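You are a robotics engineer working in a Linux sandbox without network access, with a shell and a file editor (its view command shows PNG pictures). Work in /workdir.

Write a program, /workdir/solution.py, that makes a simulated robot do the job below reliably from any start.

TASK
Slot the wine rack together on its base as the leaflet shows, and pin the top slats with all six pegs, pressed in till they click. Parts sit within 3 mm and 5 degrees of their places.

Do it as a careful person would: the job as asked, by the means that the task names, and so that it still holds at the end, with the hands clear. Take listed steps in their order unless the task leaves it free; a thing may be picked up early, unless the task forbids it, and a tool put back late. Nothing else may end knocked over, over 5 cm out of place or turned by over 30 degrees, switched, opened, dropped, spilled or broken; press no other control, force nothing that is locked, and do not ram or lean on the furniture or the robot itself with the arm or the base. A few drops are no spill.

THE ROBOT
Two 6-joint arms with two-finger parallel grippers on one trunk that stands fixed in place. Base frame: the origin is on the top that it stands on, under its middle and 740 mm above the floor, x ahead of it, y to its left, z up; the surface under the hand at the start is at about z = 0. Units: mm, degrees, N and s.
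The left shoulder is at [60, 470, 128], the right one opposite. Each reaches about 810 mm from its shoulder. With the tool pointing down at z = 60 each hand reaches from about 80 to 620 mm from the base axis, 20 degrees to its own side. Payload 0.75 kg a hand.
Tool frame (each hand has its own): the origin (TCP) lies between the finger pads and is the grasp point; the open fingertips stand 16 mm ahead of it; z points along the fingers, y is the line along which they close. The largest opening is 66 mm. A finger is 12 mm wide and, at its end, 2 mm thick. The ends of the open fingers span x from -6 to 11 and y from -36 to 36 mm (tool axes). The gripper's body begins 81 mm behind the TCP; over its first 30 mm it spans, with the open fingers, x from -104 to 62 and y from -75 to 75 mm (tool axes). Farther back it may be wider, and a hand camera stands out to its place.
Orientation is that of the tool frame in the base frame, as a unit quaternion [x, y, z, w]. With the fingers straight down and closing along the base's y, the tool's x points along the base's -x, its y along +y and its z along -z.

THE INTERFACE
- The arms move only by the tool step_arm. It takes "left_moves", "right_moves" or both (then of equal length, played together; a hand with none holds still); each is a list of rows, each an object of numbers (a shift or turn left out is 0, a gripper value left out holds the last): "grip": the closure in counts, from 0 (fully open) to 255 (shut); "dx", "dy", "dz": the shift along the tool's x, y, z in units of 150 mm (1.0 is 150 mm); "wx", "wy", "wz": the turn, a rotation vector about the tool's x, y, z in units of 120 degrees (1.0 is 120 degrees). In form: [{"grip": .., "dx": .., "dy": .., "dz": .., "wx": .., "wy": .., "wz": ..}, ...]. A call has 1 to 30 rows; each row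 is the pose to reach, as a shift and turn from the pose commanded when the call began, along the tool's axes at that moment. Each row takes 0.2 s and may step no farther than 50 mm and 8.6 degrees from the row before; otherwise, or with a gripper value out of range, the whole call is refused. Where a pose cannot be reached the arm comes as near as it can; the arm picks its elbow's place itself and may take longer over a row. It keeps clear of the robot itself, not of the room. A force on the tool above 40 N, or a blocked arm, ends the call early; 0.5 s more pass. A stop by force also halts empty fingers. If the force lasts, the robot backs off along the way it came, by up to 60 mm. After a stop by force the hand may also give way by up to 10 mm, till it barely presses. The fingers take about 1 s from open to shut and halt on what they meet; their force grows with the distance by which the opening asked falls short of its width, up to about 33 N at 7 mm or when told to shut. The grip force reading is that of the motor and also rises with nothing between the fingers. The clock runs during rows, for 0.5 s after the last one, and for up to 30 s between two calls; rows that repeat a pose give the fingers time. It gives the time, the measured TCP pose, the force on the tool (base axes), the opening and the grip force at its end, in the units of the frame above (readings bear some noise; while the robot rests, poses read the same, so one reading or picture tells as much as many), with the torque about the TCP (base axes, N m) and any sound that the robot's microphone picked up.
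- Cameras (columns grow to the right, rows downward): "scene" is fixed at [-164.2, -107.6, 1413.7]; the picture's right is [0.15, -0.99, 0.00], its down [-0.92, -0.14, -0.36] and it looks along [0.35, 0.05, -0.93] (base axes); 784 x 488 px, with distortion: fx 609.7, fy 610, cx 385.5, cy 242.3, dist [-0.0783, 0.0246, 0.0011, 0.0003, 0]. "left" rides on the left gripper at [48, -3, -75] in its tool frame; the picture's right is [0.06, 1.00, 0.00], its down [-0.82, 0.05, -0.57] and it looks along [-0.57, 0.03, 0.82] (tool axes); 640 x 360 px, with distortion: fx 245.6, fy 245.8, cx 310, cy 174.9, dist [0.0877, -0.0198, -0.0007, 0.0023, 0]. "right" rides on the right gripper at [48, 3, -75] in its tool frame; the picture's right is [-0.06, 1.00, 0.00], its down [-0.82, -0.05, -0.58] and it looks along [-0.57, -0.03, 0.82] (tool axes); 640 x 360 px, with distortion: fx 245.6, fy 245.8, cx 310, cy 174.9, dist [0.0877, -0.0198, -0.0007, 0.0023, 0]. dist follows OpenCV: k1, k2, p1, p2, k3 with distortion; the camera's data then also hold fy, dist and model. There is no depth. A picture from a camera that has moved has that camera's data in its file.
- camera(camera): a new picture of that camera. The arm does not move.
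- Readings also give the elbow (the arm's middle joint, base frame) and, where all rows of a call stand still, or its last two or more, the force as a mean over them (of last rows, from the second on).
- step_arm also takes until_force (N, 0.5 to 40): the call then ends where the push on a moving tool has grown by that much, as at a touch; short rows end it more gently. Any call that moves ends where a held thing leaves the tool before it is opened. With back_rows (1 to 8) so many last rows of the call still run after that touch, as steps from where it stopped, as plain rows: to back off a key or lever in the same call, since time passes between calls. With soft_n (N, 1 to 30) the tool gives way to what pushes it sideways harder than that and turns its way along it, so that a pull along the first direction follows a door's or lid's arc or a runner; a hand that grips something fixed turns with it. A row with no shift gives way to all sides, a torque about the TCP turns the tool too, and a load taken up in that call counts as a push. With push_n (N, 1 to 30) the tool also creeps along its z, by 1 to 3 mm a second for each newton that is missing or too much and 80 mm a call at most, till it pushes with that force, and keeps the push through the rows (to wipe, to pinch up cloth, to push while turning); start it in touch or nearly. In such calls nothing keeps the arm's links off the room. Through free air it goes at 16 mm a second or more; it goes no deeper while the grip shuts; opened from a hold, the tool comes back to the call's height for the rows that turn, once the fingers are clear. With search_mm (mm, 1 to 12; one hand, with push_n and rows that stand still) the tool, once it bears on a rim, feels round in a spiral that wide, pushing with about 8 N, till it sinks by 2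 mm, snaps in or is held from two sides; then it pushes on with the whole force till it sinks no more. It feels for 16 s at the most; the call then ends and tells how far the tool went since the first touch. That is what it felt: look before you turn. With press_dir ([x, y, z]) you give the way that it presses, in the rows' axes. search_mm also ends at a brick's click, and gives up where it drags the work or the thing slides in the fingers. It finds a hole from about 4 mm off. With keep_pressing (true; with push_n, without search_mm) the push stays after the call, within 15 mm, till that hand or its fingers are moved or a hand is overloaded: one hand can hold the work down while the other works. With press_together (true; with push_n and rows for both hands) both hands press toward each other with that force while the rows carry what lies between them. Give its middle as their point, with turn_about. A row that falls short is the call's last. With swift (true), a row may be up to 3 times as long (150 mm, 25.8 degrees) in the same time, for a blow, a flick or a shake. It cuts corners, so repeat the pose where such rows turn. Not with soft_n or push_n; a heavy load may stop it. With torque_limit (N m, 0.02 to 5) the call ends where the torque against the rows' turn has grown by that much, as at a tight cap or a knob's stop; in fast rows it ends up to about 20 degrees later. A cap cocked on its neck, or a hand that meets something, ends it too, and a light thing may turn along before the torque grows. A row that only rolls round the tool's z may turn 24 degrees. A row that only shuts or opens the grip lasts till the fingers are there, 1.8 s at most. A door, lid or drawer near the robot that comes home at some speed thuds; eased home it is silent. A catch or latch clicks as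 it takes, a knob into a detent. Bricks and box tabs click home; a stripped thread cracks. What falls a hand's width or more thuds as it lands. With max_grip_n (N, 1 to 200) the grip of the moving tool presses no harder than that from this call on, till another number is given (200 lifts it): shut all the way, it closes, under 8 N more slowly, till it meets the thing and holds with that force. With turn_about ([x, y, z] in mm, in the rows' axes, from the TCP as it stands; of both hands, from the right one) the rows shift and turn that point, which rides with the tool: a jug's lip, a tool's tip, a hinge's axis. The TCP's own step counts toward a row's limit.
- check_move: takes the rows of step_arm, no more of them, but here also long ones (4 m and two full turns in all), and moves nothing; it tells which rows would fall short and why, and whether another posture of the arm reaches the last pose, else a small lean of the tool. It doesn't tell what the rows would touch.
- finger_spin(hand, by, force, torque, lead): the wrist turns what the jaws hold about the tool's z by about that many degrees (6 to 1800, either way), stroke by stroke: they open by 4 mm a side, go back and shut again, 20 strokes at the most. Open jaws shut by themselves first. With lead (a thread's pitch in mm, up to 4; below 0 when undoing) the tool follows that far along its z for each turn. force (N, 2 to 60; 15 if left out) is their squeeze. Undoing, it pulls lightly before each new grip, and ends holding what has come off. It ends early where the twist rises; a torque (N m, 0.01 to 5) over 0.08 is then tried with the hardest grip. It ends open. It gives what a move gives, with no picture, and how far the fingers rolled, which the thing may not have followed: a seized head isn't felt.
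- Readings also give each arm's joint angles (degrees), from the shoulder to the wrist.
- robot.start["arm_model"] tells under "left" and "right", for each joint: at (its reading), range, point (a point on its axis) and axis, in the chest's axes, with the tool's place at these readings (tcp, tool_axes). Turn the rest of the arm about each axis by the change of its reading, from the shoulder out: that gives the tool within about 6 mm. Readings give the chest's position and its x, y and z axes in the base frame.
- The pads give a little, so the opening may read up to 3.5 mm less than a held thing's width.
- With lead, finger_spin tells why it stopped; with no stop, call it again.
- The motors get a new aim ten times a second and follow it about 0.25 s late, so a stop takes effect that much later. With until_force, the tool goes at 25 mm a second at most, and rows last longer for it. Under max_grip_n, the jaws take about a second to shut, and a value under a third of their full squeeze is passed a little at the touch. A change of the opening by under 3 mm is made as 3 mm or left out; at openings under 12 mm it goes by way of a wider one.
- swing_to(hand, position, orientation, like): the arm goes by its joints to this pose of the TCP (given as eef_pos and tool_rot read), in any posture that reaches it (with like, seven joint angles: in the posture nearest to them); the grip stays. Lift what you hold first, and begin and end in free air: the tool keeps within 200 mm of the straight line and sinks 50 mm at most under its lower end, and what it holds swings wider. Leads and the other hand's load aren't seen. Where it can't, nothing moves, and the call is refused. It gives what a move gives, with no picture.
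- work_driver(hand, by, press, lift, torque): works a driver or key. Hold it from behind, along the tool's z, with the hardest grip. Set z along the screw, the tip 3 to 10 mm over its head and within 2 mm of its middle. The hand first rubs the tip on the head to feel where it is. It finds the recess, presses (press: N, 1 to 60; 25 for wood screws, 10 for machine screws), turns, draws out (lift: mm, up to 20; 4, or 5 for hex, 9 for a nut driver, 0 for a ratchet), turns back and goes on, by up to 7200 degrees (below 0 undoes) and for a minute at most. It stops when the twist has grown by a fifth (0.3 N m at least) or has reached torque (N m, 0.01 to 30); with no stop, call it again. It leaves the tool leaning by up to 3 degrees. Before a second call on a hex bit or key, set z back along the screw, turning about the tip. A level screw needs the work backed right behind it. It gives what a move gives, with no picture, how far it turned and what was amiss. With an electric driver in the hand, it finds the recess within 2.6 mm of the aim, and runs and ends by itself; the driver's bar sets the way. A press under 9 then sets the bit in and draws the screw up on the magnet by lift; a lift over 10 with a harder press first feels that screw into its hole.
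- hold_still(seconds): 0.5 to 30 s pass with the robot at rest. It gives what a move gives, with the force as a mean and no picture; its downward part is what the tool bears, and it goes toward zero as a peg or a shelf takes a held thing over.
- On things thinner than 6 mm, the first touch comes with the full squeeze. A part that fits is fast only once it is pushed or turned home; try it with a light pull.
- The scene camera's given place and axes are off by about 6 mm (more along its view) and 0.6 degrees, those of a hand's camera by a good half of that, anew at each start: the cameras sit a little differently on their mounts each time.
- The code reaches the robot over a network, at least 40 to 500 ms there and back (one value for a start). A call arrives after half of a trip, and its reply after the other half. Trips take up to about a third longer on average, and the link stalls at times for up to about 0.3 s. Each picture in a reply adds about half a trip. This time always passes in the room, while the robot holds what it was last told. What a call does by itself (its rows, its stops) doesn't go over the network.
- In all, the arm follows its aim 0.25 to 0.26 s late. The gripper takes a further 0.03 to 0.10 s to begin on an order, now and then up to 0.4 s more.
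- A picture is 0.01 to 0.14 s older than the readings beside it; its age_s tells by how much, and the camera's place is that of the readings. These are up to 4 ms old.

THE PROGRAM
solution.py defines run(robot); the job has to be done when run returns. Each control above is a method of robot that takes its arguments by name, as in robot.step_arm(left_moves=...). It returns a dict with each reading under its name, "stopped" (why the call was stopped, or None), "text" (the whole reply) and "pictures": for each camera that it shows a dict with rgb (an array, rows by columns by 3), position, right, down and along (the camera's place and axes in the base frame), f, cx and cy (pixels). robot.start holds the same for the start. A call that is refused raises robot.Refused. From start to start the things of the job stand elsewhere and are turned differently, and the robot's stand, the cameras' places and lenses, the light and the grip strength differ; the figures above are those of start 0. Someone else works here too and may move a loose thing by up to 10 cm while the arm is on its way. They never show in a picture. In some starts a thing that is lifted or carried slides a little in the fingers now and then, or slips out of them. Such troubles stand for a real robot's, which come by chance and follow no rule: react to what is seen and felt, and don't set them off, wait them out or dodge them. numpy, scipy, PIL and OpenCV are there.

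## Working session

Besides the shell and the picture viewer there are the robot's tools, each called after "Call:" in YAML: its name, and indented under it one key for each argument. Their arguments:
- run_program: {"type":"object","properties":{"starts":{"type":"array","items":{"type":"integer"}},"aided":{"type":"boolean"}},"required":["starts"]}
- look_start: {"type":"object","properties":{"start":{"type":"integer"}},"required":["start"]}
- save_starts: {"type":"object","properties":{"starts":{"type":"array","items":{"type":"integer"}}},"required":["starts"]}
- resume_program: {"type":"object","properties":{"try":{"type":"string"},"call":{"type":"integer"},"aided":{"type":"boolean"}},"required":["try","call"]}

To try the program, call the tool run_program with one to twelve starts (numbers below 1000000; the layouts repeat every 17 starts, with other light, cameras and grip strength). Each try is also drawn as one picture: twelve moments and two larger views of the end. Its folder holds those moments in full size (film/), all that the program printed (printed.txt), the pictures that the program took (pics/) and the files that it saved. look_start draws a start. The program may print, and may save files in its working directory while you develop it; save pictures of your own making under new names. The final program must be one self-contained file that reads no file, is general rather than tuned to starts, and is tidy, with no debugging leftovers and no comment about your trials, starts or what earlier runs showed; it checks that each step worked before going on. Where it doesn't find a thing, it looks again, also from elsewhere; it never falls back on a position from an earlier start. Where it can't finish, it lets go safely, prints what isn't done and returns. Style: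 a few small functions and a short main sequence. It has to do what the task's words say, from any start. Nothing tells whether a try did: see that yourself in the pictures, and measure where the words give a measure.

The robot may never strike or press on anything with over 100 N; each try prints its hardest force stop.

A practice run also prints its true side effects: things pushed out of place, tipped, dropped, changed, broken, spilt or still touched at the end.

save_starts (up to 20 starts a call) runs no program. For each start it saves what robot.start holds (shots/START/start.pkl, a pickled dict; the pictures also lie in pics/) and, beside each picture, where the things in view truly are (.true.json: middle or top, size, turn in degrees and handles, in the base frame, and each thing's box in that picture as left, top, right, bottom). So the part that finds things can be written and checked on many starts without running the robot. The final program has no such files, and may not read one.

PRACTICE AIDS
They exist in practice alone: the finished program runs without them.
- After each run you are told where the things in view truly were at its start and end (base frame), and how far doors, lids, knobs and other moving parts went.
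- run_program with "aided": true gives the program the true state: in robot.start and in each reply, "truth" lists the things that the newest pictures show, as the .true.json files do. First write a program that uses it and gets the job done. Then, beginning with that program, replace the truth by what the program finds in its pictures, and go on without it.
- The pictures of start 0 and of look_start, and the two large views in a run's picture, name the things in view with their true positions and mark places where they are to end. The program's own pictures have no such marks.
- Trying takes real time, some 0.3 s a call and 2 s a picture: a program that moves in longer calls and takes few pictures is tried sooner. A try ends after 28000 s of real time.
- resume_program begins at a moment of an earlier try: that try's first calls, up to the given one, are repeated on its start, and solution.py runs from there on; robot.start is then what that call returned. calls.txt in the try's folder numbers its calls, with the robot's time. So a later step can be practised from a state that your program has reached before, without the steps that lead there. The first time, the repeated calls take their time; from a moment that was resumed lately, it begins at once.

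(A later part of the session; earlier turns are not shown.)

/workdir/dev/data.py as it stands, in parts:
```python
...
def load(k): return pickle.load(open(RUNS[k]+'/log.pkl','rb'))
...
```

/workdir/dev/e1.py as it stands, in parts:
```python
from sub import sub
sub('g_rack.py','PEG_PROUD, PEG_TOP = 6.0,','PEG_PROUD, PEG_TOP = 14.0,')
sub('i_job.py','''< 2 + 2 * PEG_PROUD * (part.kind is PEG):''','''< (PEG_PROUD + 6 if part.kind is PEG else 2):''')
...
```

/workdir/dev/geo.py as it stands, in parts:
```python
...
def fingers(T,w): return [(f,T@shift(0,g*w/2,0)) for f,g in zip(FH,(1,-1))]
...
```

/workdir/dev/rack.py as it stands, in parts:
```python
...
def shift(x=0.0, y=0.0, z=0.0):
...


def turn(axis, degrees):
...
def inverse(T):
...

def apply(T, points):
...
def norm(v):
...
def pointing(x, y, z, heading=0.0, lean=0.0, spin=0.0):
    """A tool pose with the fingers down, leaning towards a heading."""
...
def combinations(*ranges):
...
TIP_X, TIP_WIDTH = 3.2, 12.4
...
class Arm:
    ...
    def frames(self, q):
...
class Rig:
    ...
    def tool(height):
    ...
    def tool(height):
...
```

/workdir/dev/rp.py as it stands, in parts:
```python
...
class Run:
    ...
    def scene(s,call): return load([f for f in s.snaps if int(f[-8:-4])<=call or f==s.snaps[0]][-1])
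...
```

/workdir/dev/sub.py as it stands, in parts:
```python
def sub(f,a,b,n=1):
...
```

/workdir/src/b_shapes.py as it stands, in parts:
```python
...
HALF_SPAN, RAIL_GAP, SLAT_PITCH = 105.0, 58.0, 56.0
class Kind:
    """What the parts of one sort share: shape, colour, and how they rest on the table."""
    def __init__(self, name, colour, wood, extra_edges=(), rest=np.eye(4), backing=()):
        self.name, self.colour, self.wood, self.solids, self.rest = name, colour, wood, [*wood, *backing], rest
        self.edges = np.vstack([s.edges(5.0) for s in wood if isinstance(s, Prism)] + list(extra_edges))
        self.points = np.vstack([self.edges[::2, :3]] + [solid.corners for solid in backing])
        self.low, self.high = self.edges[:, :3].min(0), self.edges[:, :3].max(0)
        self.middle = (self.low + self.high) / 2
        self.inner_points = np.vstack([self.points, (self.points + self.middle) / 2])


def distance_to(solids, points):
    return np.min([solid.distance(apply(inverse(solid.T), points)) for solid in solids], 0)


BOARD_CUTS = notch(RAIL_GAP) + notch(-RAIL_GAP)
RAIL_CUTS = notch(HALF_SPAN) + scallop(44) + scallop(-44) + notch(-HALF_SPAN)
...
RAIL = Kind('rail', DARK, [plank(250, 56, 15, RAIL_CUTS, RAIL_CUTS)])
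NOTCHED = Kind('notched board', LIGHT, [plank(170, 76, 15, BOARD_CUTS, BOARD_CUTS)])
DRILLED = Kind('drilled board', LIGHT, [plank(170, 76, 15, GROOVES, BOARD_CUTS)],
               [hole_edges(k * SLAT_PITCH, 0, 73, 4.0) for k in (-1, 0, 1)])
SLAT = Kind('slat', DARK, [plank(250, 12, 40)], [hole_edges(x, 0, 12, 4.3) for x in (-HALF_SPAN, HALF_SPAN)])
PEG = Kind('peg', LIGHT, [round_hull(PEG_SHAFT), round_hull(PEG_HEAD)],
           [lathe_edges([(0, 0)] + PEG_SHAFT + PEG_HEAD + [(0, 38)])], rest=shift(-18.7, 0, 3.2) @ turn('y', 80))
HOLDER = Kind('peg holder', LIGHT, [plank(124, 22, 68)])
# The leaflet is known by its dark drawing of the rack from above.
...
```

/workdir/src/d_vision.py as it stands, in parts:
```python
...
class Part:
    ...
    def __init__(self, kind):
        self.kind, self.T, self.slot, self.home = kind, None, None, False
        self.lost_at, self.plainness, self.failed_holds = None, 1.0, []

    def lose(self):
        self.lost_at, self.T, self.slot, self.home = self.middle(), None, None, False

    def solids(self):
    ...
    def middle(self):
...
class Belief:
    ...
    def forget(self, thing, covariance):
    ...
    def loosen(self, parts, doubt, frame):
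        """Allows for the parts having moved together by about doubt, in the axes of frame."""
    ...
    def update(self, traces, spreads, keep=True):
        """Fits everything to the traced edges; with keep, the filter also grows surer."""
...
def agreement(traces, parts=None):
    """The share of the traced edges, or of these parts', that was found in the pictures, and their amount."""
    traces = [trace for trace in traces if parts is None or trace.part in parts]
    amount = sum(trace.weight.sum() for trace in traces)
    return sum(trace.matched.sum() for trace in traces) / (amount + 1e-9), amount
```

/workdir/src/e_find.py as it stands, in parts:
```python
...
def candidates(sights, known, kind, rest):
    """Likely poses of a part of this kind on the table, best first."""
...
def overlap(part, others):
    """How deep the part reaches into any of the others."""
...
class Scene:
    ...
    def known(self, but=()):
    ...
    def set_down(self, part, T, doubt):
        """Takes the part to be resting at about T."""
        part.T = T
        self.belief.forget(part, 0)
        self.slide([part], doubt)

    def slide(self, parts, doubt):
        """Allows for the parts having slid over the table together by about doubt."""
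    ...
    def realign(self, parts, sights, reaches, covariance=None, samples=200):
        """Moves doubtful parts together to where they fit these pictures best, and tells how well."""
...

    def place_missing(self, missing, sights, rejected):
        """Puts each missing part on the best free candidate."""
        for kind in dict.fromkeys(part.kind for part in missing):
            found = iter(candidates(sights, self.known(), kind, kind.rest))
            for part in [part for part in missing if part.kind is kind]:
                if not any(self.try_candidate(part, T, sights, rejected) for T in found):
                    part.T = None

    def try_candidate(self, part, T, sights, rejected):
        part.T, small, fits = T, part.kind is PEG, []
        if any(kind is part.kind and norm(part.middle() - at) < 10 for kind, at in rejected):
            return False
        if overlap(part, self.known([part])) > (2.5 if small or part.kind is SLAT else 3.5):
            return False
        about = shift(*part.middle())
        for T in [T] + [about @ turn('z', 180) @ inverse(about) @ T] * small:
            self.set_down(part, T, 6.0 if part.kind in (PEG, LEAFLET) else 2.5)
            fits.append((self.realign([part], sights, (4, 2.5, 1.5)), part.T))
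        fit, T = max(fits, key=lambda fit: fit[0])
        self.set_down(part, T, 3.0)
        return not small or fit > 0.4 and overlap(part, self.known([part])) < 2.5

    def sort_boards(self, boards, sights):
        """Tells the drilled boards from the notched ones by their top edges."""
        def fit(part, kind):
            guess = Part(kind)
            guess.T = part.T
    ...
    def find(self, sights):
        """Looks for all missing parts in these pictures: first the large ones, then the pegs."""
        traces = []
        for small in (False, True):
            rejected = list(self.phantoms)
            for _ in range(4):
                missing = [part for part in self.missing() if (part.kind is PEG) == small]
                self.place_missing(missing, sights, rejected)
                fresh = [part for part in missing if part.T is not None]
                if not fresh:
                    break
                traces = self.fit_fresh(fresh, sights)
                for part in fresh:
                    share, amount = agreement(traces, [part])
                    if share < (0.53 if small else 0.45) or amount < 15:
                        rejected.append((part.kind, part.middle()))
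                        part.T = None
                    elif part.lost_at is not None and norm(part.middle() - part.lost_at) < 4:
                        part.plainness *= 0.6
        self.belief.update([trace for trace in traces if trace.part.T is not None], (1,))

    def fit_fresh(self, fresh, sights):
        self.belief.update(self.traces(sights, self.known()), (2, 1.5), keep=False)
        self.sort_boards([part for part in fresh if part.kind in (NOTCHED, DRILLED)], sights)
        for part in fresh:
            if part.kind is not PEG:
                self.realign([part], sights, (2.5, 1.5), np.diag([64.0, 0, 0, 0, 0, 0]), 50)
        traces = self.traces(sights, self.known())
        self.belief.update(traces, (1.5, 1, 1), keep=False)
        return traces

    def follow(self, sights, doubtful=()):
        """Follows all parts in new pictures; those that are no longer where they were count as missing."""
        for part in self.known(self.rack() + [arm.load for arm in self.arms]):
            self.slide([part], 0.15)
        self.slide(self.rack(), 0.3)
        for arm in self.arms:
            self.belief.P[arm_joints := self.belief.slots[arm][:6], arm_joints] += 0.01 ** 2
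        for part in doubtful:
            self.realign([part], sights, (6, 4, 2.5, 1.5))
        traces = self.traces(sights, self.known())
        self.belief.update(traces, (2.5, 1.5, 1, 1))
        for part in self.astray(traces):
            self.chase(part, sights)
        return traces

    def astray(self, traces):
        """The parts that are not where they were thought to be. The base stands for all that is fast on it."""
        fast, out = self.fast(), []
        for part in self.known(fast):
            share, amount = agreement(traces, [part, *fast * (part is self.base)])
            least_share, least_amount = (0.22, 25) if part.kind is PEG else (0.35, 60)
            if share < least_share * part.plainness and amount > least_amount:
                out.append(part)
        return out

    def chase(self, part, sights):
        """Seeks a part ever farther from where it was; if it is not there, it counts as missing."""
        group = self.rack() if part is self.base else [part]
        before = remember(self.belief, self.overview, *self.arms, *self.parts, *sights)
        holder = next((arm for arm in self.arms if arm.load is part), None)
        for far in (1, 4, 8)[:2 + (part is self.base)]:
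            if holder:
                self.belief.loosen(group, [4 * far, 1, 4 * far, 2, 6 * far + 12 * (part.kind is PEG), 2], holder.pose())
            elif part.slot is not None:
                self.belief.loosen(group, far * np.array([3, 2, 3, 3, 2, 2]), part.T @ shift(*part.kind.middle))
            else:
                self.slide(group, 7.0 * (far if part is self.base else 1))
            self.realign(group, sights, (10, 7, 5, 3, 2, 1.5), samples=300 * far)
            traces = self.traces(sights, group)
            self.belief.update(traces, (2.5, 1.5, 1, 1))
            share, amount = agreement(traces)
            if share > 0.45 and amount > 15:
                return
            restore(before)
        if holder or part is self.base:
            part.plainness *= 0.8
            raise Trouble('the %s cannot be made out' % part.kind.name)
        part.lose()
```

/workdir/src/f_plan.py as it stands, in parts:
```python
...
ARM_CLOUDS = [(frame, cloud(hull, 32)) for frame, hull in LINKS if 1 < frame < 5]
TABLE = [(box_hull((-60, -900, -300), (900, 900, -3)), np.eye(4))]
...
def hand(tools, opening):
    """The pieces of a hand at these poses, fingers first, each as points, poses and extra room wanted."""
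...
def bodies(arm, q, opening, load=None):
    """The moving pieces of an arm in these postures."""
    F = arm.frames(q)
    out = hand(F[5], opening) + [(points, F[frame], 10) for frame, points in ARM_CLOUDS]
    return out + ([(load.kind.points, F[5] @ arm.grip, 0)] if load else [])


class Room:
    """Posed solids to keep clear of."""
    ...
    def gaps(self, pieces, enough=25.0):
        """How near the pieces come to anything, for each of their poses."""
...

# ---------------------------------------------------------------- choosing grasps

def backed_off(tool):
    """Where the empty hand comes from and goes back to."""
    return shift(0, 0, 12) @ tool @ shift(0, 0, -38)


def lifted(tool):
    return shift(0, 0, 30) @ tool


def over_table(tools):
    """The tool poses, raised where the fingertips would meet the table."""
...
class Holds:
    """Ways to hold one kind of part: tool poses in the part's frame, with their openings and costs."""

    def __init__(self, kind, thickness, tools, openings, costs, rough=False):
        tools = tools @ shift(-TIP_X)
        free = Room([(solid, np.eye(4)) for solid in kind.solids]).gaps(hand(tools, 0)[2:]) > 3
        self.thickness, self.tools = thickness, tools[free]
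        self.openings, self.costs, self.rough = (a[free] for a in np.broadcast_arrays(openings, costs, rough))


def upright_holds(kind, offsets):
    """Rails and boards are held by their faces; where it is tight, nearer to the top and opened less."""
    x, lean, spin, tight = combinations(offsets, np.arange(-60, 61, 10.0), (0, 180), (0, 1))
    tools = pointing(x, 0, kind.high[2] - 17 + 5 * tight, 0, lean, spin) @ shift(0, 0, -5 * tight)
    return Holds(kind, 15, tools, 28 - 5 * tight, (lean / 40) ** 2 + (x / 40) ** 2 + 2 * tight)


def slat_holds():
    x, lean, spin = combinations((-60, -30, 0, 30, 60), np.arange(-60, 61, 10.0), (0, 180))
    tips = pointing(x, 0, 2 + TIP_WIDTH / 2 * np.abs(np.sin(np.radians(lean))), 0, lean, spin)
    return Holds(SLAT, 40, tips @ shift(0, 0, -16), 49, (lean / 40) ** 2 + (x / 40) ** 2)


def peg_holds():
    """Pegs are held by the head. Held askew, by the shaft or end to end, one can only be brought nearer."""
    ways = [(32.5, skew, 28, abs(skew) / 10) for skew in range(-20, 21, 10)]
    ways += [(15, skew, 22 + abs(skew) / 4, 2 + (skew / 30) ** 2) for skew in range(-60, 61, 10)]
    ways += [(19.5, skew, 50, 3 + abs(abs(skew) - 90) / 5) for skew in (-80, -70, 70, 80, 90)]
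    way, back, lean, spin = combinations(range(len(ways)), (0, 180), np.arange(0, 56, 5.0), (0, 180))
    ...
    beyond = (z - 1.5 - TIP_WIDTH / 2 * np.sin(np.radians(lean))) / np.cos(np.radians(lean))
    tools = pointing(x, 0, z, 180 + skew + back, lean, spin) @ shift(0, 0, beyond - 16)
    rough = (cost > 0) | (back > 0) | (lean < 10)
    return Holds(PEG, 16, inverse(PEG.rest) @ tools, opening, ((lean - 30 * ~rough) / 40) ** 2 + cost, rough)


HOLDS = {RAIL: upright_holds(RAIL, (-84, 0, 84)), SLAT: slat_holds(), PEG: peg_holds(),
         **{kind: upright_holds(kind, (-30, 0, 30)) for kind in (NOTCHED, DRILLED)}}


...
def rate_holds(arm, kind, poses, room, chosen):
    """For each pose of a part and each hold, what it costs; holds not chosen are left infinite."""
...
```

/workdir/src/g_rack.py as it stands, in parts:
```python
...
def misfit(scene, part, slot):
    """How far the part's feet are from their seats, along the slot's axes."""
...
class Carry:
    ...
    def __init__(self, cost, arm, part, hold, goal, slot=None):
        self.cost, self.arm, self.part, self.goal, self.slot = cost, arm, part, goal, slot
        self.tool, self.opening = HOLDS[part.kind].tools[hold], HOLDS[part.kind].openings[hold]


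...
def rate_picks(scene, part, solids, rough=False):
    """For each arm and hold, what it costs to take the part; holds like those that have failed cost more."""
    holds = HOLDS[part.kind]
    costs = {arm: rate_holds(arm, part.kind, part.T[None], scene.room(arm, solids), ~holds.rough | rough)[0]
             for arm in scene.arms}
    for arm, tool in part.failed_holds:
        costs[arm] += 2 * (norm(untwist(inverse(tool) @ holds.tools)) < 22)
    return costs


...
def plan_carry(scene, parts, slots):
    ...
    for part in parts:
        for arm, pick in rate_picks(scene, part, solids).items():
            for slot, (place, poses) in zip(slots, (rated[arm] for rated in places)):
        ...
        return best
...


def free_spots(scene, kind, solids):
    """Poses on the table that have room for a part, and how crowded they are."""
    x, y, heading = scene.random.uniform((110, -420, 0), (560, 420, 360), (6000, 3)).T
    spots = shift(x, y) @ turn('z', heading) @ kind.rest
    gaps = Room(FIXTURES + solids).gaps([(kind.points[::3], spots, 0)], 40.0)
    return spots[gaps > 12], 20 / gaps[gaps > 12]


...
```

```bash
cd /workdir; ./e <<'E'
from sub import sub
# shapes
sub('b_shapes.py',"""        self.inner_points = np.vstack([self.points, (self.points + self.middle) / 2])
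""","""        self.inner_points = np.vstack([self.points, (self.points + self.middle) / 2])
        self.flip = shift(*self.middle) @ turn('x', 180) @ shift(*-self.middle)

    def lying(self, R):
        \"\"\"The pose in which the part, turned by R, rests on the table.\"\"\"
        x, y, _ = apply(R, self.middle)
        return shift(-x, -y, -apply(R, self.points)[:, 2].min()) @ R
""")
sub('b_shapes.py',"""HOLDER = Kind(""","""REVERSIBLE = (RAIL, NOTCHED, SLAT)
HOLDER = Kind(""")
# vision
sub('d_vision.py',"""        self.lost_at, self.plainness, self.failed_holds = None, 1.0, []

    def lose(self):
        self.lost_at, self.T, self.slot, self.home = self.middle(), None, None, False
""","""        self.last_seen, self.plainness, self.failed_holds = None, 1.0, []

    def lose(self):
        self.last_seen, self.T, self.slot, self.home = copy.copy(self), None, None, False

    def fallen(self):
        return self.kind is not PEG and self.T[2, 2] < 0.7
""")
sub('d_vision.py',"""    return sum(trace.matched.sum() for trace in traces) / (amount + 1e-9), amount
""","""    return sum(trace.matched.sum() for trace in traces) / (amount + 1e-9), amount


def likeness(traces, parts=None):
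    \"\"\"Like agreement, but the edges across a part, which alone show a shift along it, have to fit as well.\"\"\"
    share, amount = agreement(traces, parts)
    found, sought = 5 + sum(np.array([trace.matched, trace.weight]) @ trace.across
                            for trace in traces if parts is None or trace.part in parts) + np.zeros(2)
    return min(share, found / sought), amount
""")
# find
sub('e_find.py',"""        part.T = T
        self.belief.forget(part, 0)
        self.slide([part], doubt)
""","""        part.T = T @ part.kind.flip if part.kind in REVERSIBLE and T[2, 2] < -0.7 else T
        self.belief.forget(part, 0)
        self.slide([part], doubt)

    def unsettle(self, part, doubt):
        \"\"\"Allows for the part having shifted and tipped by about doubt.\"\"\"
        self.belief.loosen([part], doubt * np.array([1.5, 1, 1, 2, 0.7, 0.7]), part.T @ shift(*part.kind.middle))
""")
sub('e_find.py',"""    def place_missing(self, missing, sights, rejected):
        \"\"\"Puts each missing part on the best free candidate.\"\"\"
        for kind in dict.fromkeys(part.kind for part in missing):
            found = iter(candidates(sights, self.known(), kind, kind.rest))
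            for part in [part for part in missing if part.kind is kind]:
                if not any(self.try_candidate(part, T, sights, rejected) for T in found):
                    part.T = None
""","""    def place_missing(self, missing, sights, rejected):
        \"\"\"Puts each missing part on the best free candidate.\"\"\"
        for kind in dict.fromkeys(part.kind for part in missing):
            found = iter(candidates(sights, self.known(), kind, kind.rest))
            for part in [part for part in missing if part.kind is kind]:
                if not any(self.try_candidate(part, T, self.near_enough(part, sights), rejected) for T in found):
                    part.T = None

    def near_enough(self, part, sights):
        return [sight for sight in sights if part.kind is not PEG or sight.owner is not self.overview]

    def place_lost(self, part, sights):
        \"\"\"Puts a part where it fits best: where it was last seen, or standing, lying or leaning somewhere else.\"\"\"
        kind, others, fits = part.kind, self.known(), [(0.2, None)]
        rests = [kind.lying(turn('x', angle)) for angle in (0, 90, -90)[:3 - (kind in REVERSIBLE)]] * (kind is not PEG)
        for T in [part.last_seen.T] + [T for rest in rests for T in candidates(sights, others, kind, rest)[:3]]:
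            for doubt in (0.5, 6.0)[:1 + (kind is not PEG)]:
                self.set_down(part, T, 4.0)
                self.unsettle(part, doubt)
                fit = self.realign([part], self.near_enough(part, sights), (6, 4, 2.5, 1.5), samples=300)
                fits.append((fit * (overlap(part, others) < 4), part.T))
        part.T = max(fits, key=lambda fit: fit[0])[1]
        if part.T is not None:
            self.set_down(part, part.T, 2.0)
            self.unsettle(part, 2.0)
""")
sub('e_find.py',"""        traces = []
        for small in (False, True):
            rejected = list(self.phantoms)
            for _ in range(4):
                missing = [part for part in self.missing() if (part.kind is PEG) == small]
                self.place_missing(missing, sights, rejected)
                fresh = [part for part in missing if part.T is not None]
                if not fresh:
                    break
                traces = self.fit_fresh(fresh, sights)
                for part in fresh:
                    share, amount = agreement(traces, [part])
                    if share < (0.53 if small else 0.45) or amount < 15:
                        rejected.append((part.kind, part.middle()))
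                        part.T = None
                    elif part.lost_at is not None and norm(part.middle() - part.lost_at) < 4:
                        part.plainness *= 0.6
        self.belief.update([trace for trace in traces if trace.part.T is not None], (1,))

    def fit_fresh(self, fresh, sights):
        self.belief.update(self.traces(sights, self.known()), (2, 1.5), keep=False)
        self.sort_boards([part for part in fresh if part.kind in (NOTCHED, DRILLED)], sights)
        for part in fresh:
            if part.kind is not PEG:
                self.realign([part], sights, (2.5, 1.5), np.diag([64.0, 0, 0, 0, 0, 0]), 50)
        traces = self.traces(sights, self.known())
        self.belief.update(traces, (1.5, 1, 1), keep=False)
        return traces
""","""        for small in (False, True):
            wanted, rejected = [part for part in self.missing() if (part.kind is PEG) == small], list(self.phantoms)
            for part in wanted:
                if part.last_seen:
                    self.place_lost(part, sights)
            self.sift(wanted, sights)
            for _ in range(4):
                missing = [part for part in wanted if part.T is None and (small or not part.last_seen)]
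                self.place_missing(missing, sights, rejected)
                wrong = self.sift(missing, sights)
                rejected += wrong
                if not wrong:
                    break
        self.belief.update(self.traces(sights, self.known()), (1,))

    def sift(self, parts, sights):
        \"\"\"Fits those of the parts that have just been placed, and takes back the ones that do not show there.\"\"\"
        fresh, wrong = [part for part in parts if part.T is not None], []
        traces = self.fit_fresh(fresh, sights) if fresh else []
        for part in fresh:
            share, amount = likeness([t for t in traces if self.near_enough(part, [t.sight])], [part])
            if share < (0.53 if part.kind is PEG else 0.45) or amount < 15:
                wrong.append((part.kind, part.middle()))
                part.T = None
            elif part.last_seen and norm(part.middle() - part.last_seen.middle()) < 3:
                part.slot, part.home, part.plainness = part.last_seen.slot, part.last_seen.home, 0.6 * part.plainness
        return wrong

    def fit_fresh(self, fresh, sights):
        self.belief.update(self.traces(sights, self.known()), (2, 1.5), keep=False)
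        self.sort_boards([part for part in fresh if part.kind in (NOTCHED, DRILLED)], sights)
        for part in fresh:
            if part.kind is not PEG:
                self.realign([part], sights, (4, 2.5, 1.5), np.diag([15.0 ** 2, 0, 0, 0, 0, 0]), 64)
        traces = self.traces(sights, self.known())
        self.belief.update(traces, (1.5, 1, 1), keep=False)
        return traces
""")
sub('e_find.py',"""        for part in self.astray(traces):
            self.chase(part, sights)
        return traces

    def astray(self, traces):
        \"\"\"The parts that are not where they were thought to be. The base stands for all that is fast on it.\"\"\"
        fast, out = self.fast(), []
        for part in self.known(fast):
            share, amount = agreement(traces, [part, *fast * (part is self.base)])
            least_share, least_amount = (0.22, 25) if part.kind is PEG else (0.35, 60)
            if share < least_share * part.plainness and amount > least_amount:
                out.append(part)
        return out
""","""        astray = [part for part in self.known() if self.is_astray(part, traces)]
        for part in astray:
            if part.slot is None or self.base not in astray:
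                self.chase(part, sights)
        return traces

    def is_astray(self, part, traces):
        \"\"\"Tells whether the part is not where it was thought to be. The base stands for all that is fast on it.\"\"\"
        fast = self.fast()
        share, amount = likeness(traces, [part, *fast * (part is self.base)])
        if part.kind is PEG:
            return share < 0.22 * part.plainness and amount > 25 and not part.home
        return share < (0.15 if part in fast else 0.35) * part.plainness and amount > (100 if part in fast else 60)
""")
sub('e_find.py',"""            elif part.slot is not None:
                self.belief.loosen(group, far * np.array([3, 2, 3, 3, 2, 2]), part.T @ shift(*part.kind.middle))
""","""            elif part.slot is not None or part.fallen():
                self.unsettle(part, 2.5 * far)
""")
sub('e_find.py',"""            share, amount = agreement(traces)
            if share > 0.45 and amount > 15:
                return
""","""            share, amount = likeness(traces)
            if share > 0.45 and amount > 15:
                part.home = part.home and misfit(self, part, part.slot).max() < 3
                return
""")
# planning
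sub('f_plan.py',"""    \"\"\"The moving pieces of an arm in these postures.\"\"\"
    F = arm.frames(q)
    out = hand(F[5], opening) + [(points, F[frame], 10) for frame, points in ARM_CLOUDS]
    return out + ([(load.kind.points, F[5] @ arm.grip, 0)] if load else [])
""","""    \"\"\"The moving pieces of an arm in these postures. Its load may slide down in the fingers.\"\"\"
    F = arm.frames(q)
    out = hand(F[5], opening) + [(points, F[frame], 10) for frame, points in ARM_CLOUDS]
    return out + [(load.kind.points, shift(0, 0, -slide) @ F[5] @ arm.grip, -slide / 4) for slide in (0, 36) if load]
""")
sub('f_plan.py',"""    return shift(0, 0, 12) @ tool @ shift(0, 0, -38)


def lifted(tool):
    return shift(0, 0, 30) @ tool
""","""    return tool @ shift(12 * tool[..., 2, 0], 0, 12 * tool[..., 2, 2] - 38)


def lifted(tool):
    return shift(0, 0, HOVER) @ tool
""")
sub('f_plan.py',"""# ---------------------------------------------------------------- choosing grasps

""","""# ---------------------------------------------------------------- choosing grasps

HOVER = 55.0


""")
sub('f_plan.py',"""    \"\"\"Ways to hold one kind of part: tool poses in the part's frame, with their openings and costs.\"\"\"

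    def __init__(self, kind, thickness, tools, openings, costs, rough=False):
        tools = tools @ shift(-TIP_X)
        free = Room([(solid, np.eye(4)) for solid in kind.solids]).gaps(hand(tools, 0)[2:]) > 3
        self.thickness, self.tools = thickness, tools[free]
        self.openings, self.costs, self.rough = (a[free] for a in np.broadcast_arrays(openings, costs, rough))


def upright_holds(kind, offsets):
    \"\"\"Rails and boards are held by their faces; where it is tight, nearer to the top and opened less.\"\"\"
    x, lean, spin, tight = combinations(offsets, np.arange(-60, 61, 10.0), (0, 180), (0, 1))
    tools = pointing(x, 0, kind.high[2] - 17 + 5 * tight, 0, lean, spin) @ shift(0, 0, -5 * tight)
    return Holds(kind, 15, tools, 28 - 5 * tight, (lean / 40) ** 2 + (x / 40) ** 2 + 2 * tight)


def slat_holds():
    x, lean, spin = combinations((-60, -30, 0, 30, 60), np.arange(-60, 61, 10.0), (0, 180))
    tips = pointing(x, 0, 2 + TIP_WIDTH / 2 * np.abs(np.sin(np.radians(lean))), 0, lean, spin)
    return Holds(SLAT, 40, tips @ shift(0, 0, -16), 49, (lean / 40) ** 2 + (x / 40) ** 2)
""","""    \"\"\"Ways to hold one kind of part. Each family gives the fingertips' poses in the part's frame, the part's
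    thickness there, the opening, the cost, and whether the hold is too rough for anything but moving the part.\"\"\"

    def __init__(self, kind, *families):
        tools = np.vstack([family[0] for family in families]) @ shift(-TIP_X, 0, -16)
        columns = np.hstack([np.broadcast_arrays(*family[1:]) for family in families])
        room, pieces = Room([(solid, np.eye(4)) for solid in kind.solids]), hand(tools, columns[1])
        free = (room.gaps(pieces[:2]) > 0.6) & (room.gaps(pieces[2:]) > 3)
        self.tools, self.rough = tools[free], columns[3, free] > 0
        self.thickness, self.openings, self.costs = columns[:3, free]


def face_holds(kind, offsets):
    \"\"\"Rails and boards are held well down their faces; where it is tight, nearer to the top and opened less.\"\"\"
    x, lean, spin, way = combinations(offsets, np.arange(-60, 61, 10.0), (0, 180), range(3))
    depth, reach, opening, cost = np.array([(30, 16, 28, 0), (17, 16, 28, 1), (12, 11, 23, 3)])[way].T
    tips = pointing(x, 0, kind.high[2] - depth, 0, lean, spin) @ shift(0, 0, reach)
    return tips, 15, opening, (lean / 40) ** 2 + (x / 40) ** 2 + cost, False


def ear_holds(kind, notch_at):
    \"\"\"One that lies flat is held by a corner, with one finger in the notch next to it.\"\"\"
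    end, lean, spin = combinations((-1, 1), np.arange(15, 61, 5.0), (0, 180))
    ear, (y, z) = kind.high[0] - notch_at - 8, TIP_WIDTH / 2 * np.array([f(np.radians(lean)) for f in (np.cos, np.sin)])
    tips = turn('x', -90) @ pointing(end * (kind.high[0] - ear / 2), y - 7, z - 6, -90, lean, spin)
    sides = [turn('z', a) @ T for a in (0, 180) for T in [np.eye(4), kind.flip][:1 + (kind in REVERSIBLE)]]
    return np.vstack([T @ tips for T in sides]), ear, ear + 8, np.tile((lean / 40) ** 2, len(sides)) + 6, True


def slat_holds():
    x, lean, spin = combinations((-112, -90, -60, -30, 0, 30, 60, 90, 112), np.arange(-60, 61, 10.0), (0, 180))
    tips = pointing(x, 0, 2 + TIP_WIDTH / 2 * np.abs(np.sin(np.radians(lean))), 0, lean, spin)
    return tips, 40, 49, (lean / 40) ** 2 + (x / 40) ** 2, np.abs(x) > 60
""")
sub('f_plan.py',"""    tools = pointing(x, 0, z, 180 + skew + back, lean, spin) @ shift(0, 0, beyond - 16)
    rough = (cost > 0) | (back > 0) | (lean < 10)
    return Holds(PEG, 16, inverse(PEG.rest) @ tools, opening, ((lean - 30 * ~rough) / 40) ** 2 + cost, rough)


HOLDS = {RAIL: upright_holds(RAIL, (-84, 0, 84)), SLAT: slat_holds(), PEG: peg_holds(),
         **{kind: upright_holds(kind, (-30, 0, 30)) for kind in (NOTCHED, DRILLED)}}
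""","""    tips = pointing(x, 0, z, 180 + skew + back, lean, spin) @ shift(0, 0, beyond)
    rough = (cost > 0) | (back > 0) | (lean < 10)
    return inverse(PEG.rest) @ tips, 16, opening, ((lean - 30 * ~rough) / 40) ** 2 + cost, rough


HOLDS = {RAIL: Holds(RAIL, face_holds(RAIL, (-84, 0, 84)), ear_holds(RAIL, HALF_SPAN)),
         **{kind: Holds(kind, face_holds(kind, (-30, 0, 30)), ear_holds(kind, RAIL_GAP)) for kind in (NOTCHED, DRILLED)},
         SLAT: Holds(SLAT, slat_holds()), PEG: Holds(PEG, peg_holds())}
""")
sub('g_rack.py',"""        self.tool, self.opening = HOLDS[part.kind].tools[hold], HOLDS[part.kind].openings[hold]
""","""        holds = HOLDS[part.kind]
        self.tool, self.thickness, self.opening = holds.tools[hold], holds.thickness[hold], holds.openings[hold]
""")
sub('g_rack.py',"""    costs = {arm: rate_holds(arm, part.kind, part.T[None], scene.room(arm, solids), ~holds.rough | rough)[0]
             for arm in scene.arms}
""","""    chosen = (~holds.rough | rough) & holds.suit(part.T)
    costs = {arm: rate_holds(arm, part.kind, part.T[None], scene.room(arm, solids), chosen)[0] for arm in scene.arms}
""")
sub('f_plan.py',"""        self.thickness, self.openings, self.costs = columns[:3, free]
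""","""        self.thickness, self.openings, self.costs = columns[:3, free]

    def suit(self, T):
        \"\"\"Tells which holds keep the hand off the table for a part at T.\"\"\"
        tools = over_table(T @ self.tools)
        return (tools[:, 2, 2] < 0.1) & (Room(TABLE).gaps(hand(tools, self.openings), 3.0) > 2.5)
""")
sub('g_rack.py',"""        for arm, pick in rate_picks(scene, part, solids).items():""","""        for arm, pick in rate_picks(scene, part, scene.solids([part])).items():""")
sub('g_rack.py',"""def free_spots(scene, kind, solids):
    \"\"\"Poses on the table that have room for a part, and how crowded they are.\"\"\"
    x, y, heading = scene.random.uniform((110, -420, 0), (560, 420, 360), (6000, 3)).T
    spots = shift(x, y) @ turn('z', heading) @ kind.rest
""","""def rests(kind):
    \"\"\"The ways to set a part down, best first: upright, and if need be on one end.\"\"\"
    upright = np.array([kind.rest, kind.rest @ kind.flip][:1 + (kind in REVERSIBLE)])
    return [*upright] + [kind.lying(turn('y', a)) for a in (90, -90) if kind in (RAIL, NOTCHED, DRILLED)]


def free_spots(scene, kind, rest, solids):
    \"\"\"Poses on the table that have room for a part, and how crowded they are.\"\"\"
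    x, y, heading = scene.random.uniform((110, -420, 0), (560, 420, 360), (6000, 3)).T
    spots = shift(x, y) @ turn('z', heading) @ rest
""")
E
sed -n '/^def plan_aside/,/^def plan_press/p' src/g_rack.py | head -5; cat dev/p3.py
```

```text
def plan_aside(scene, arm):
    """Where the arm can best set down what it holds."""
    spots, crowding = free_spots(scene, arm.load.kind, scene.solids())
    tools = over_table(spots @ inverse(arm.grip))
    costs = crowding + norm(tools[:, :3, 3] - arm.pose()[:3, 3]) / 200
import p1,rack
from p1 import *
orig=rack.route;sw=rack.shortest_way;LOG=[]
def sw2(nodes,passable):
    n=[0]
    def p(a,b): n[0]+=1;return passable(a,b)
    r=sw(nodes,p);LOG.append((len(nodes),n[0],r is None));return r
rack.shortest_way=sw2
def route(arm,goal,room):
    LOG.clear()
    try: return orig(arm,goal,room)
    except Trouble:
        e=np.array([arm.q,goal]);print('\nNOROUTE',e[0],e[1],room.gaps(bodies(arm,e,arm.width)),arm.frames(e)[5][:,:3,3].ravel(),LOG);raise
exec(open('p1.py').read().replace('from rack import *',''))
```

```bash
cd /workdir && wc -l src/*.py && cat src/a_*.py src/b_*.py
```

```text
   86 src/a_math.py
  144 src/b_shapes.py
  161 src/c_arm.py
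  289 src/d_vision.py
  351 src/e_find.py
  233 src/f_plan.py
  172 src/g_rack.py
  173 src/h_robot.py
  317 src/i_job.py
 1926 total
"""Builds the wine rack: rails, notched boards, rails, drilled boards, slats, pegs.

All lengths are in mm and all angles in degrees. Poses are 4 x 4 matrices in the base frame.
"""
import contextlib
import copy

import cv2
import numpy as np
from scipy.sparse.csgraph import dijkstra
from scipy.spatial import ConvexHull
from scipy.spatial.transform import Rotation

cv2.setNumThreads(1)


class Trouble(Exception):
    """A step did not work out."""


class NoWay(Trouble):
    """An arm cannot get to where it is wanted."""


# ---------------------------------------------------------------- poses

def shift(x=0.0, y=0.0, z=0.0):
    T = np.zeros(np.broadcast(x, y, z).shape + (4, 4)) + np.eye(4)
    T[..., 0, 3], T[..., 1, 3], T[..., 2, 3] = x, y, z
    return T


def turn(axis, degrees):
    a = np.radians(degrees)
    i, j = {'x': (1, 2), 'y': (2, 0), 'z': (0, 1)}[axis]
    T = np.zeros(np.shape(a) + (4, 4)) + np.eye(4)
    T[..., i, i] = T[..., j, j] = np.cos(a)
    T[..., j, i], T[..., i, j] = np.sin(a), -np.sin(a)
    return T


def inverse(T):
    out = np.zeros_like(T) + np.eye(4)
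    out[..., :3, :3] = np.swapaxes(T[..., :3, :3], -1, -2)
    out[..., :3, 3:] = -out[..., :3, :3] @ T[..., :3, 3:]
    return out


def apply(T, points):
    return points @ T[:3, :3].T + T[:3, 3]


def twist(v):
    """The pose for a shift and a rotation vector."""
    T = shift(v[..., 0], v[..., 1], v[..., 2])
    T[..., :3, :3] = Rotation.from_rotvec(v[..., 3:], degrees=True).as_matrix()
    return T


def untwist(T):
    return np.concatenate([T[..., :3, 3], Rotation.from_matrix(T[..., :3, :3]).as_rotvec(degrees=True)], -1)


def carry_over(T):
    """Maps a small twist in the parent's axes to the same motion in the axes of T."""
    R = T[:3, :3].T
    return np.block([[R, np.radians(R @ np.cross(np.eye(3), T[:3, 3]).T)], [np.zeros((3, 3)), R]])


def norm(v):
    return np.sqrt((v * v).sum(-1))


def unit(v):
    return v / (norm(v)[..., None] + 1e-12)


def pointing(x, y, z, heading=0.0, lean=0.0, spin=0.0):
    """A tool pose with the fingers down, leaning towards a heading."""
    return shift(x, y, z) @ turn('z', heading) @ turn('y', 180 - np.asarray(lean)) @ turn('z', spin)


def combinations(*ranges):
    return [a.ravel() for a in np.meshgrid(*ranges, indexing='ij')]


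# ---------------------------------------------------------------- shapes
# An edge sample is a row of: point, tangent, the normals of its two faces, length.

class Hull:
    """A convex solid."""

    def __init__(self, corners):
        corners = np.array(corners, float)
        self.planes = np.unique(ConvexHull(corners).equations.round(4), axis=0)
        self.corners, self.low, self.high, self.T = corners, corners.min(0), corners.max(0), np.eye(4)

    def distance(self, points):
        return (points @ self.planes[:, :3].T + self.planes[:, 3]).max(-1)


class Prism:
    """An anticlockwise outline in x and z, swept along y."""

    def __init__(self, outline, thickness, T=np.eye(4)):
        flat = np.array(outline, float)
        self.corners, self.half, self.T = np.insert(flat, 1, 0, axis=1), thickness / 2, T
        self.low, self.high = self.corners.min(0) - [0, self.half, 0], self.corners.max(0) + [0, self.half, 0]
        mask = np.zeros(np.ceil(np.ptp(flat, axis=0)[::-1] * 2).astype(int) + 9, np.uint8)
        cv2.fillPoly(mask, [np.round(((flat - flat.min(0)) * 2 + 4) * 16).astype(np.int32)], 1, shift=4)
        outside, inside = (cv2.distanceTransform(m, cv2.DIST_L2, 5) for m in (1 - mask, mask))
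        self.field = (outside - inside + mask) / 2

    def distance(self, points):
        nearest = np.clip(points, self.low, self.high)
        cell = ((nearest - self.low) * 2 + 4.5).astype(int)
        flat = self.field[cell[..., 2], cell[..., 0]] + norm((points - nearest)[..., ::2])
        return np.maximum(flat, np.abs(points[..., 1]) - self.half)

    def edges(self, step):
        sides = np.roll(self.corners, -1, 0) - self.corners
        across = np.array([0, 1.0, 0])
        normals, rows = np.cross(across, unit(sides)), []
        for k, (corner, side) in enumerate(zip(self.corners, sides)):
            for face in (across, -across):
                rows += line_samples(corner + self.half * face, side, normals[k], face, step)
            rows += line_samples(corner - self.half * across, 2 * self.half * across, normals[k], normals[k - 1], step)
        rows = np.array(rows)
        rows[:, :12] = (rows[:, :12].reshape(-1, 3) @ self.T[:3, :3].T).reshape(-1, 12)
        rows[:, :3] += self.T[:3, 3]
        return rows


def line_samples(start, run, normal, other_normal, step):
    count = max(1, round(norm(run) / step))
    return [np.r_[start + run * (k + 0.5) / count, unit(run), normal, other_normal, norm(run) / count]
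            for k in range(count)]


def lathe_edges(profile, x=0.0, y=0.0, sides=20):
    """Edges of a profile of (radius, z) turned about a vertical axis."""
    points = np.insert(np.array(profile, float), 1, 0, axis=1)
    runs = np.diff(points, axis=0)
    normals, rows = np.cross([0, 1.0, 0], unit(runs)), []
    for k in range(sides):
        R, before, after = (turn('z', 360 * (k + d) / sides)[:3, :3] for d in (0, -0.5, 0.5))
        for i in range(1, len(runs)):
            rows.append(np.r_[R @ points[i], R[:, 1], R @ normals[i - 1], R @ normals[i],
                              2 * np.pi * points[i, 0] / sides])
            if runs[i, 2] > 0:
                rows += line_samples(R @ points[i], R @ runs[i], before @ normals[i], after @ normals[i], 2.5)
    return np.array(rows) + np.r_[x, y, np.zeros(11)]


def hole_edges(x, y, z, radius):
    return lathe_edges([(radius + 1, z), (radius, z), (radius, z - 1)], x, y, 14)


def round_hull(profile):
    return Hull([(r * np.cos(a), r * np.sin(a), z) for r, z in profile for a in np.arange(12) * np.pi / 6])


def box_hull(low, high):
    return Hull(np.stack(combinations(*zip(low, high)), 1))


def notch(x, width=16.0, depth=8.0):
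    """A chamfered cut, as (x, depth) from right to left."""
    half = [(width / 2 + 2, 0), (width / 2, 2), (width / 2, depth)]
    return [(x + a, d) for a, d in half] + [(x - a, d) for a, d in half[::-1]]


def scallop(x, radius=38.4, depth=18.1):
    angles = np.linspace(1, -1, 9) * np.arccos(1 - depth / radius)
    return list(zip(x + radius * np.sin(angles), depth - radius + radius * np.cos(angles)))


def plank(length, height, thickness, top=(), bottom=(), T=np.eye(4)):
    half = length / 2
    outline = [(-half, 0)] + [(-x, d) for x, d in bottom] + [(half, 0), (half, height)]
    return Prism(outline + [(x, height - d) for x, d in top] + [(-half, height)], thickness, T)


LIGHT, DARK, BARE = range(3)
HALF_SPAN, RAIL_GAP, SLAT_PITCH = 105.0, 58.0, 56.0


class Kind:
    """What the parts of one sort share: shape, colour, and how they rest on the table."""

    def __init__(self, name, colour, wood, extra_edges=(), rest=np.eye(4), backing=()):
        self.name, self.colour, self.wood, self.solids, self.rest = name, colour, wood, [*wood, *backing], rest
        self.edges = np.vstack([s.edges(5.0) for s in wood if isinstance(s, Prism)] + list(extra_edges))
        self.points = np.vstack([self.edges[::2, :3]] + [solid.corners for solid in backing])
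        self.low, self.high = self.edges[:, :3].min(0), self.edges[:, :3].max(0)
        self.middle = (self.low + self.high) / 2
        self.inner_points = np.vstack([self.points, (self.points + self.middle) / 2])
        self.flip = shift(*self.middle) @ turn('x', 180) @ shift(*-self.middle)

    def lying(self, R):
        """The pose in which the part, turned by R, rests on the table."""
        x, y, _ = apply(R, self.middle)
        return shift(-x, -y, -apply(R, self.points)[:, 2].min()) @ R


def distance_to(solids, points):
    return np.min([solid.distance(apply(inverse(solid.T), points)) for solid in solids], 0)


BOARD_CUTS = notch(RAIL_GAP) + notch(-RAIL_GAP)
RAIL_CUTS = notch(HALF_SPAN) + scallop(44) + scallop(-44) + notch(-HALF_SPAN)
GROOVES = [p for k in (1, 0, -1) for p in notch(k * SLAT_PITCH, 40.6, 3)]
PEG_SHAFT, PEG_HEAD = [(2.5, 0), (4, 3), (4, 26)], [(8, 26), (8, 36.5), (6.5, 38)]

BASE = Kind('base', LIGHT, [plank(195, 15.5, 160)] + [
    plank(170, 36, 15, BOARD_CUTS, T=shift(x) @ turn('z', 90)) for x in (-HALF_SPAN, HALF_SPAN)])
RAIL = Kind('rail', DARK, [plank(250, 56, 15, RAIL_CUTS, RAIL_CUTS)])
NOTCHED = Kind('notched board', LIGHT, [plank(170, 76, 15, BOARD_CUTS, BOARD_CUTS)])
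DRILLED = Kind('drilled board', LIGHT, [plank(170, 76, 15, GROOVES, BOARD_CUTS)],
               [hole_edges(k * SLAT_PITCH, 0, 73, 4.0) for k in (-1, 0, 1)])
SLAT = Kind('slat', DARK, [plank(250, 12, 40)], [hole_edges(x, 0, 12, 4.3) for x in (-HALF_SPAN, HALF_SPAN)])
PEG = Kind('peg', LIGHT, [round_hull(PEG_SHAFT), round_hull(PEG_HEAD)],
           [lathe_edges([(0, 0)] + PEG_SHAFT + PEG_HEAD + [(0, 38)])], rest=shift(-18.7, 0, 3.2) @ turn('y', 80))
REVERSIBLE = (RAIL, NOTCHED, SLAT)
HOLDER = Kind('peg holder', LIGHT, [plank(124, 22, 68)])
# The leaflet is known by its dark drawing of the rack from above.
LEAFLET = Kind('leaflet', DARK, [plank(101, 64, 6, T=turn('x', -30) @ shift(0, 2.5, 16))],
               backing=[Hull([(x, y, z) for x in (-312, 109) for y, z in ((0, 0), (153, 266), (195, 0))])])
```

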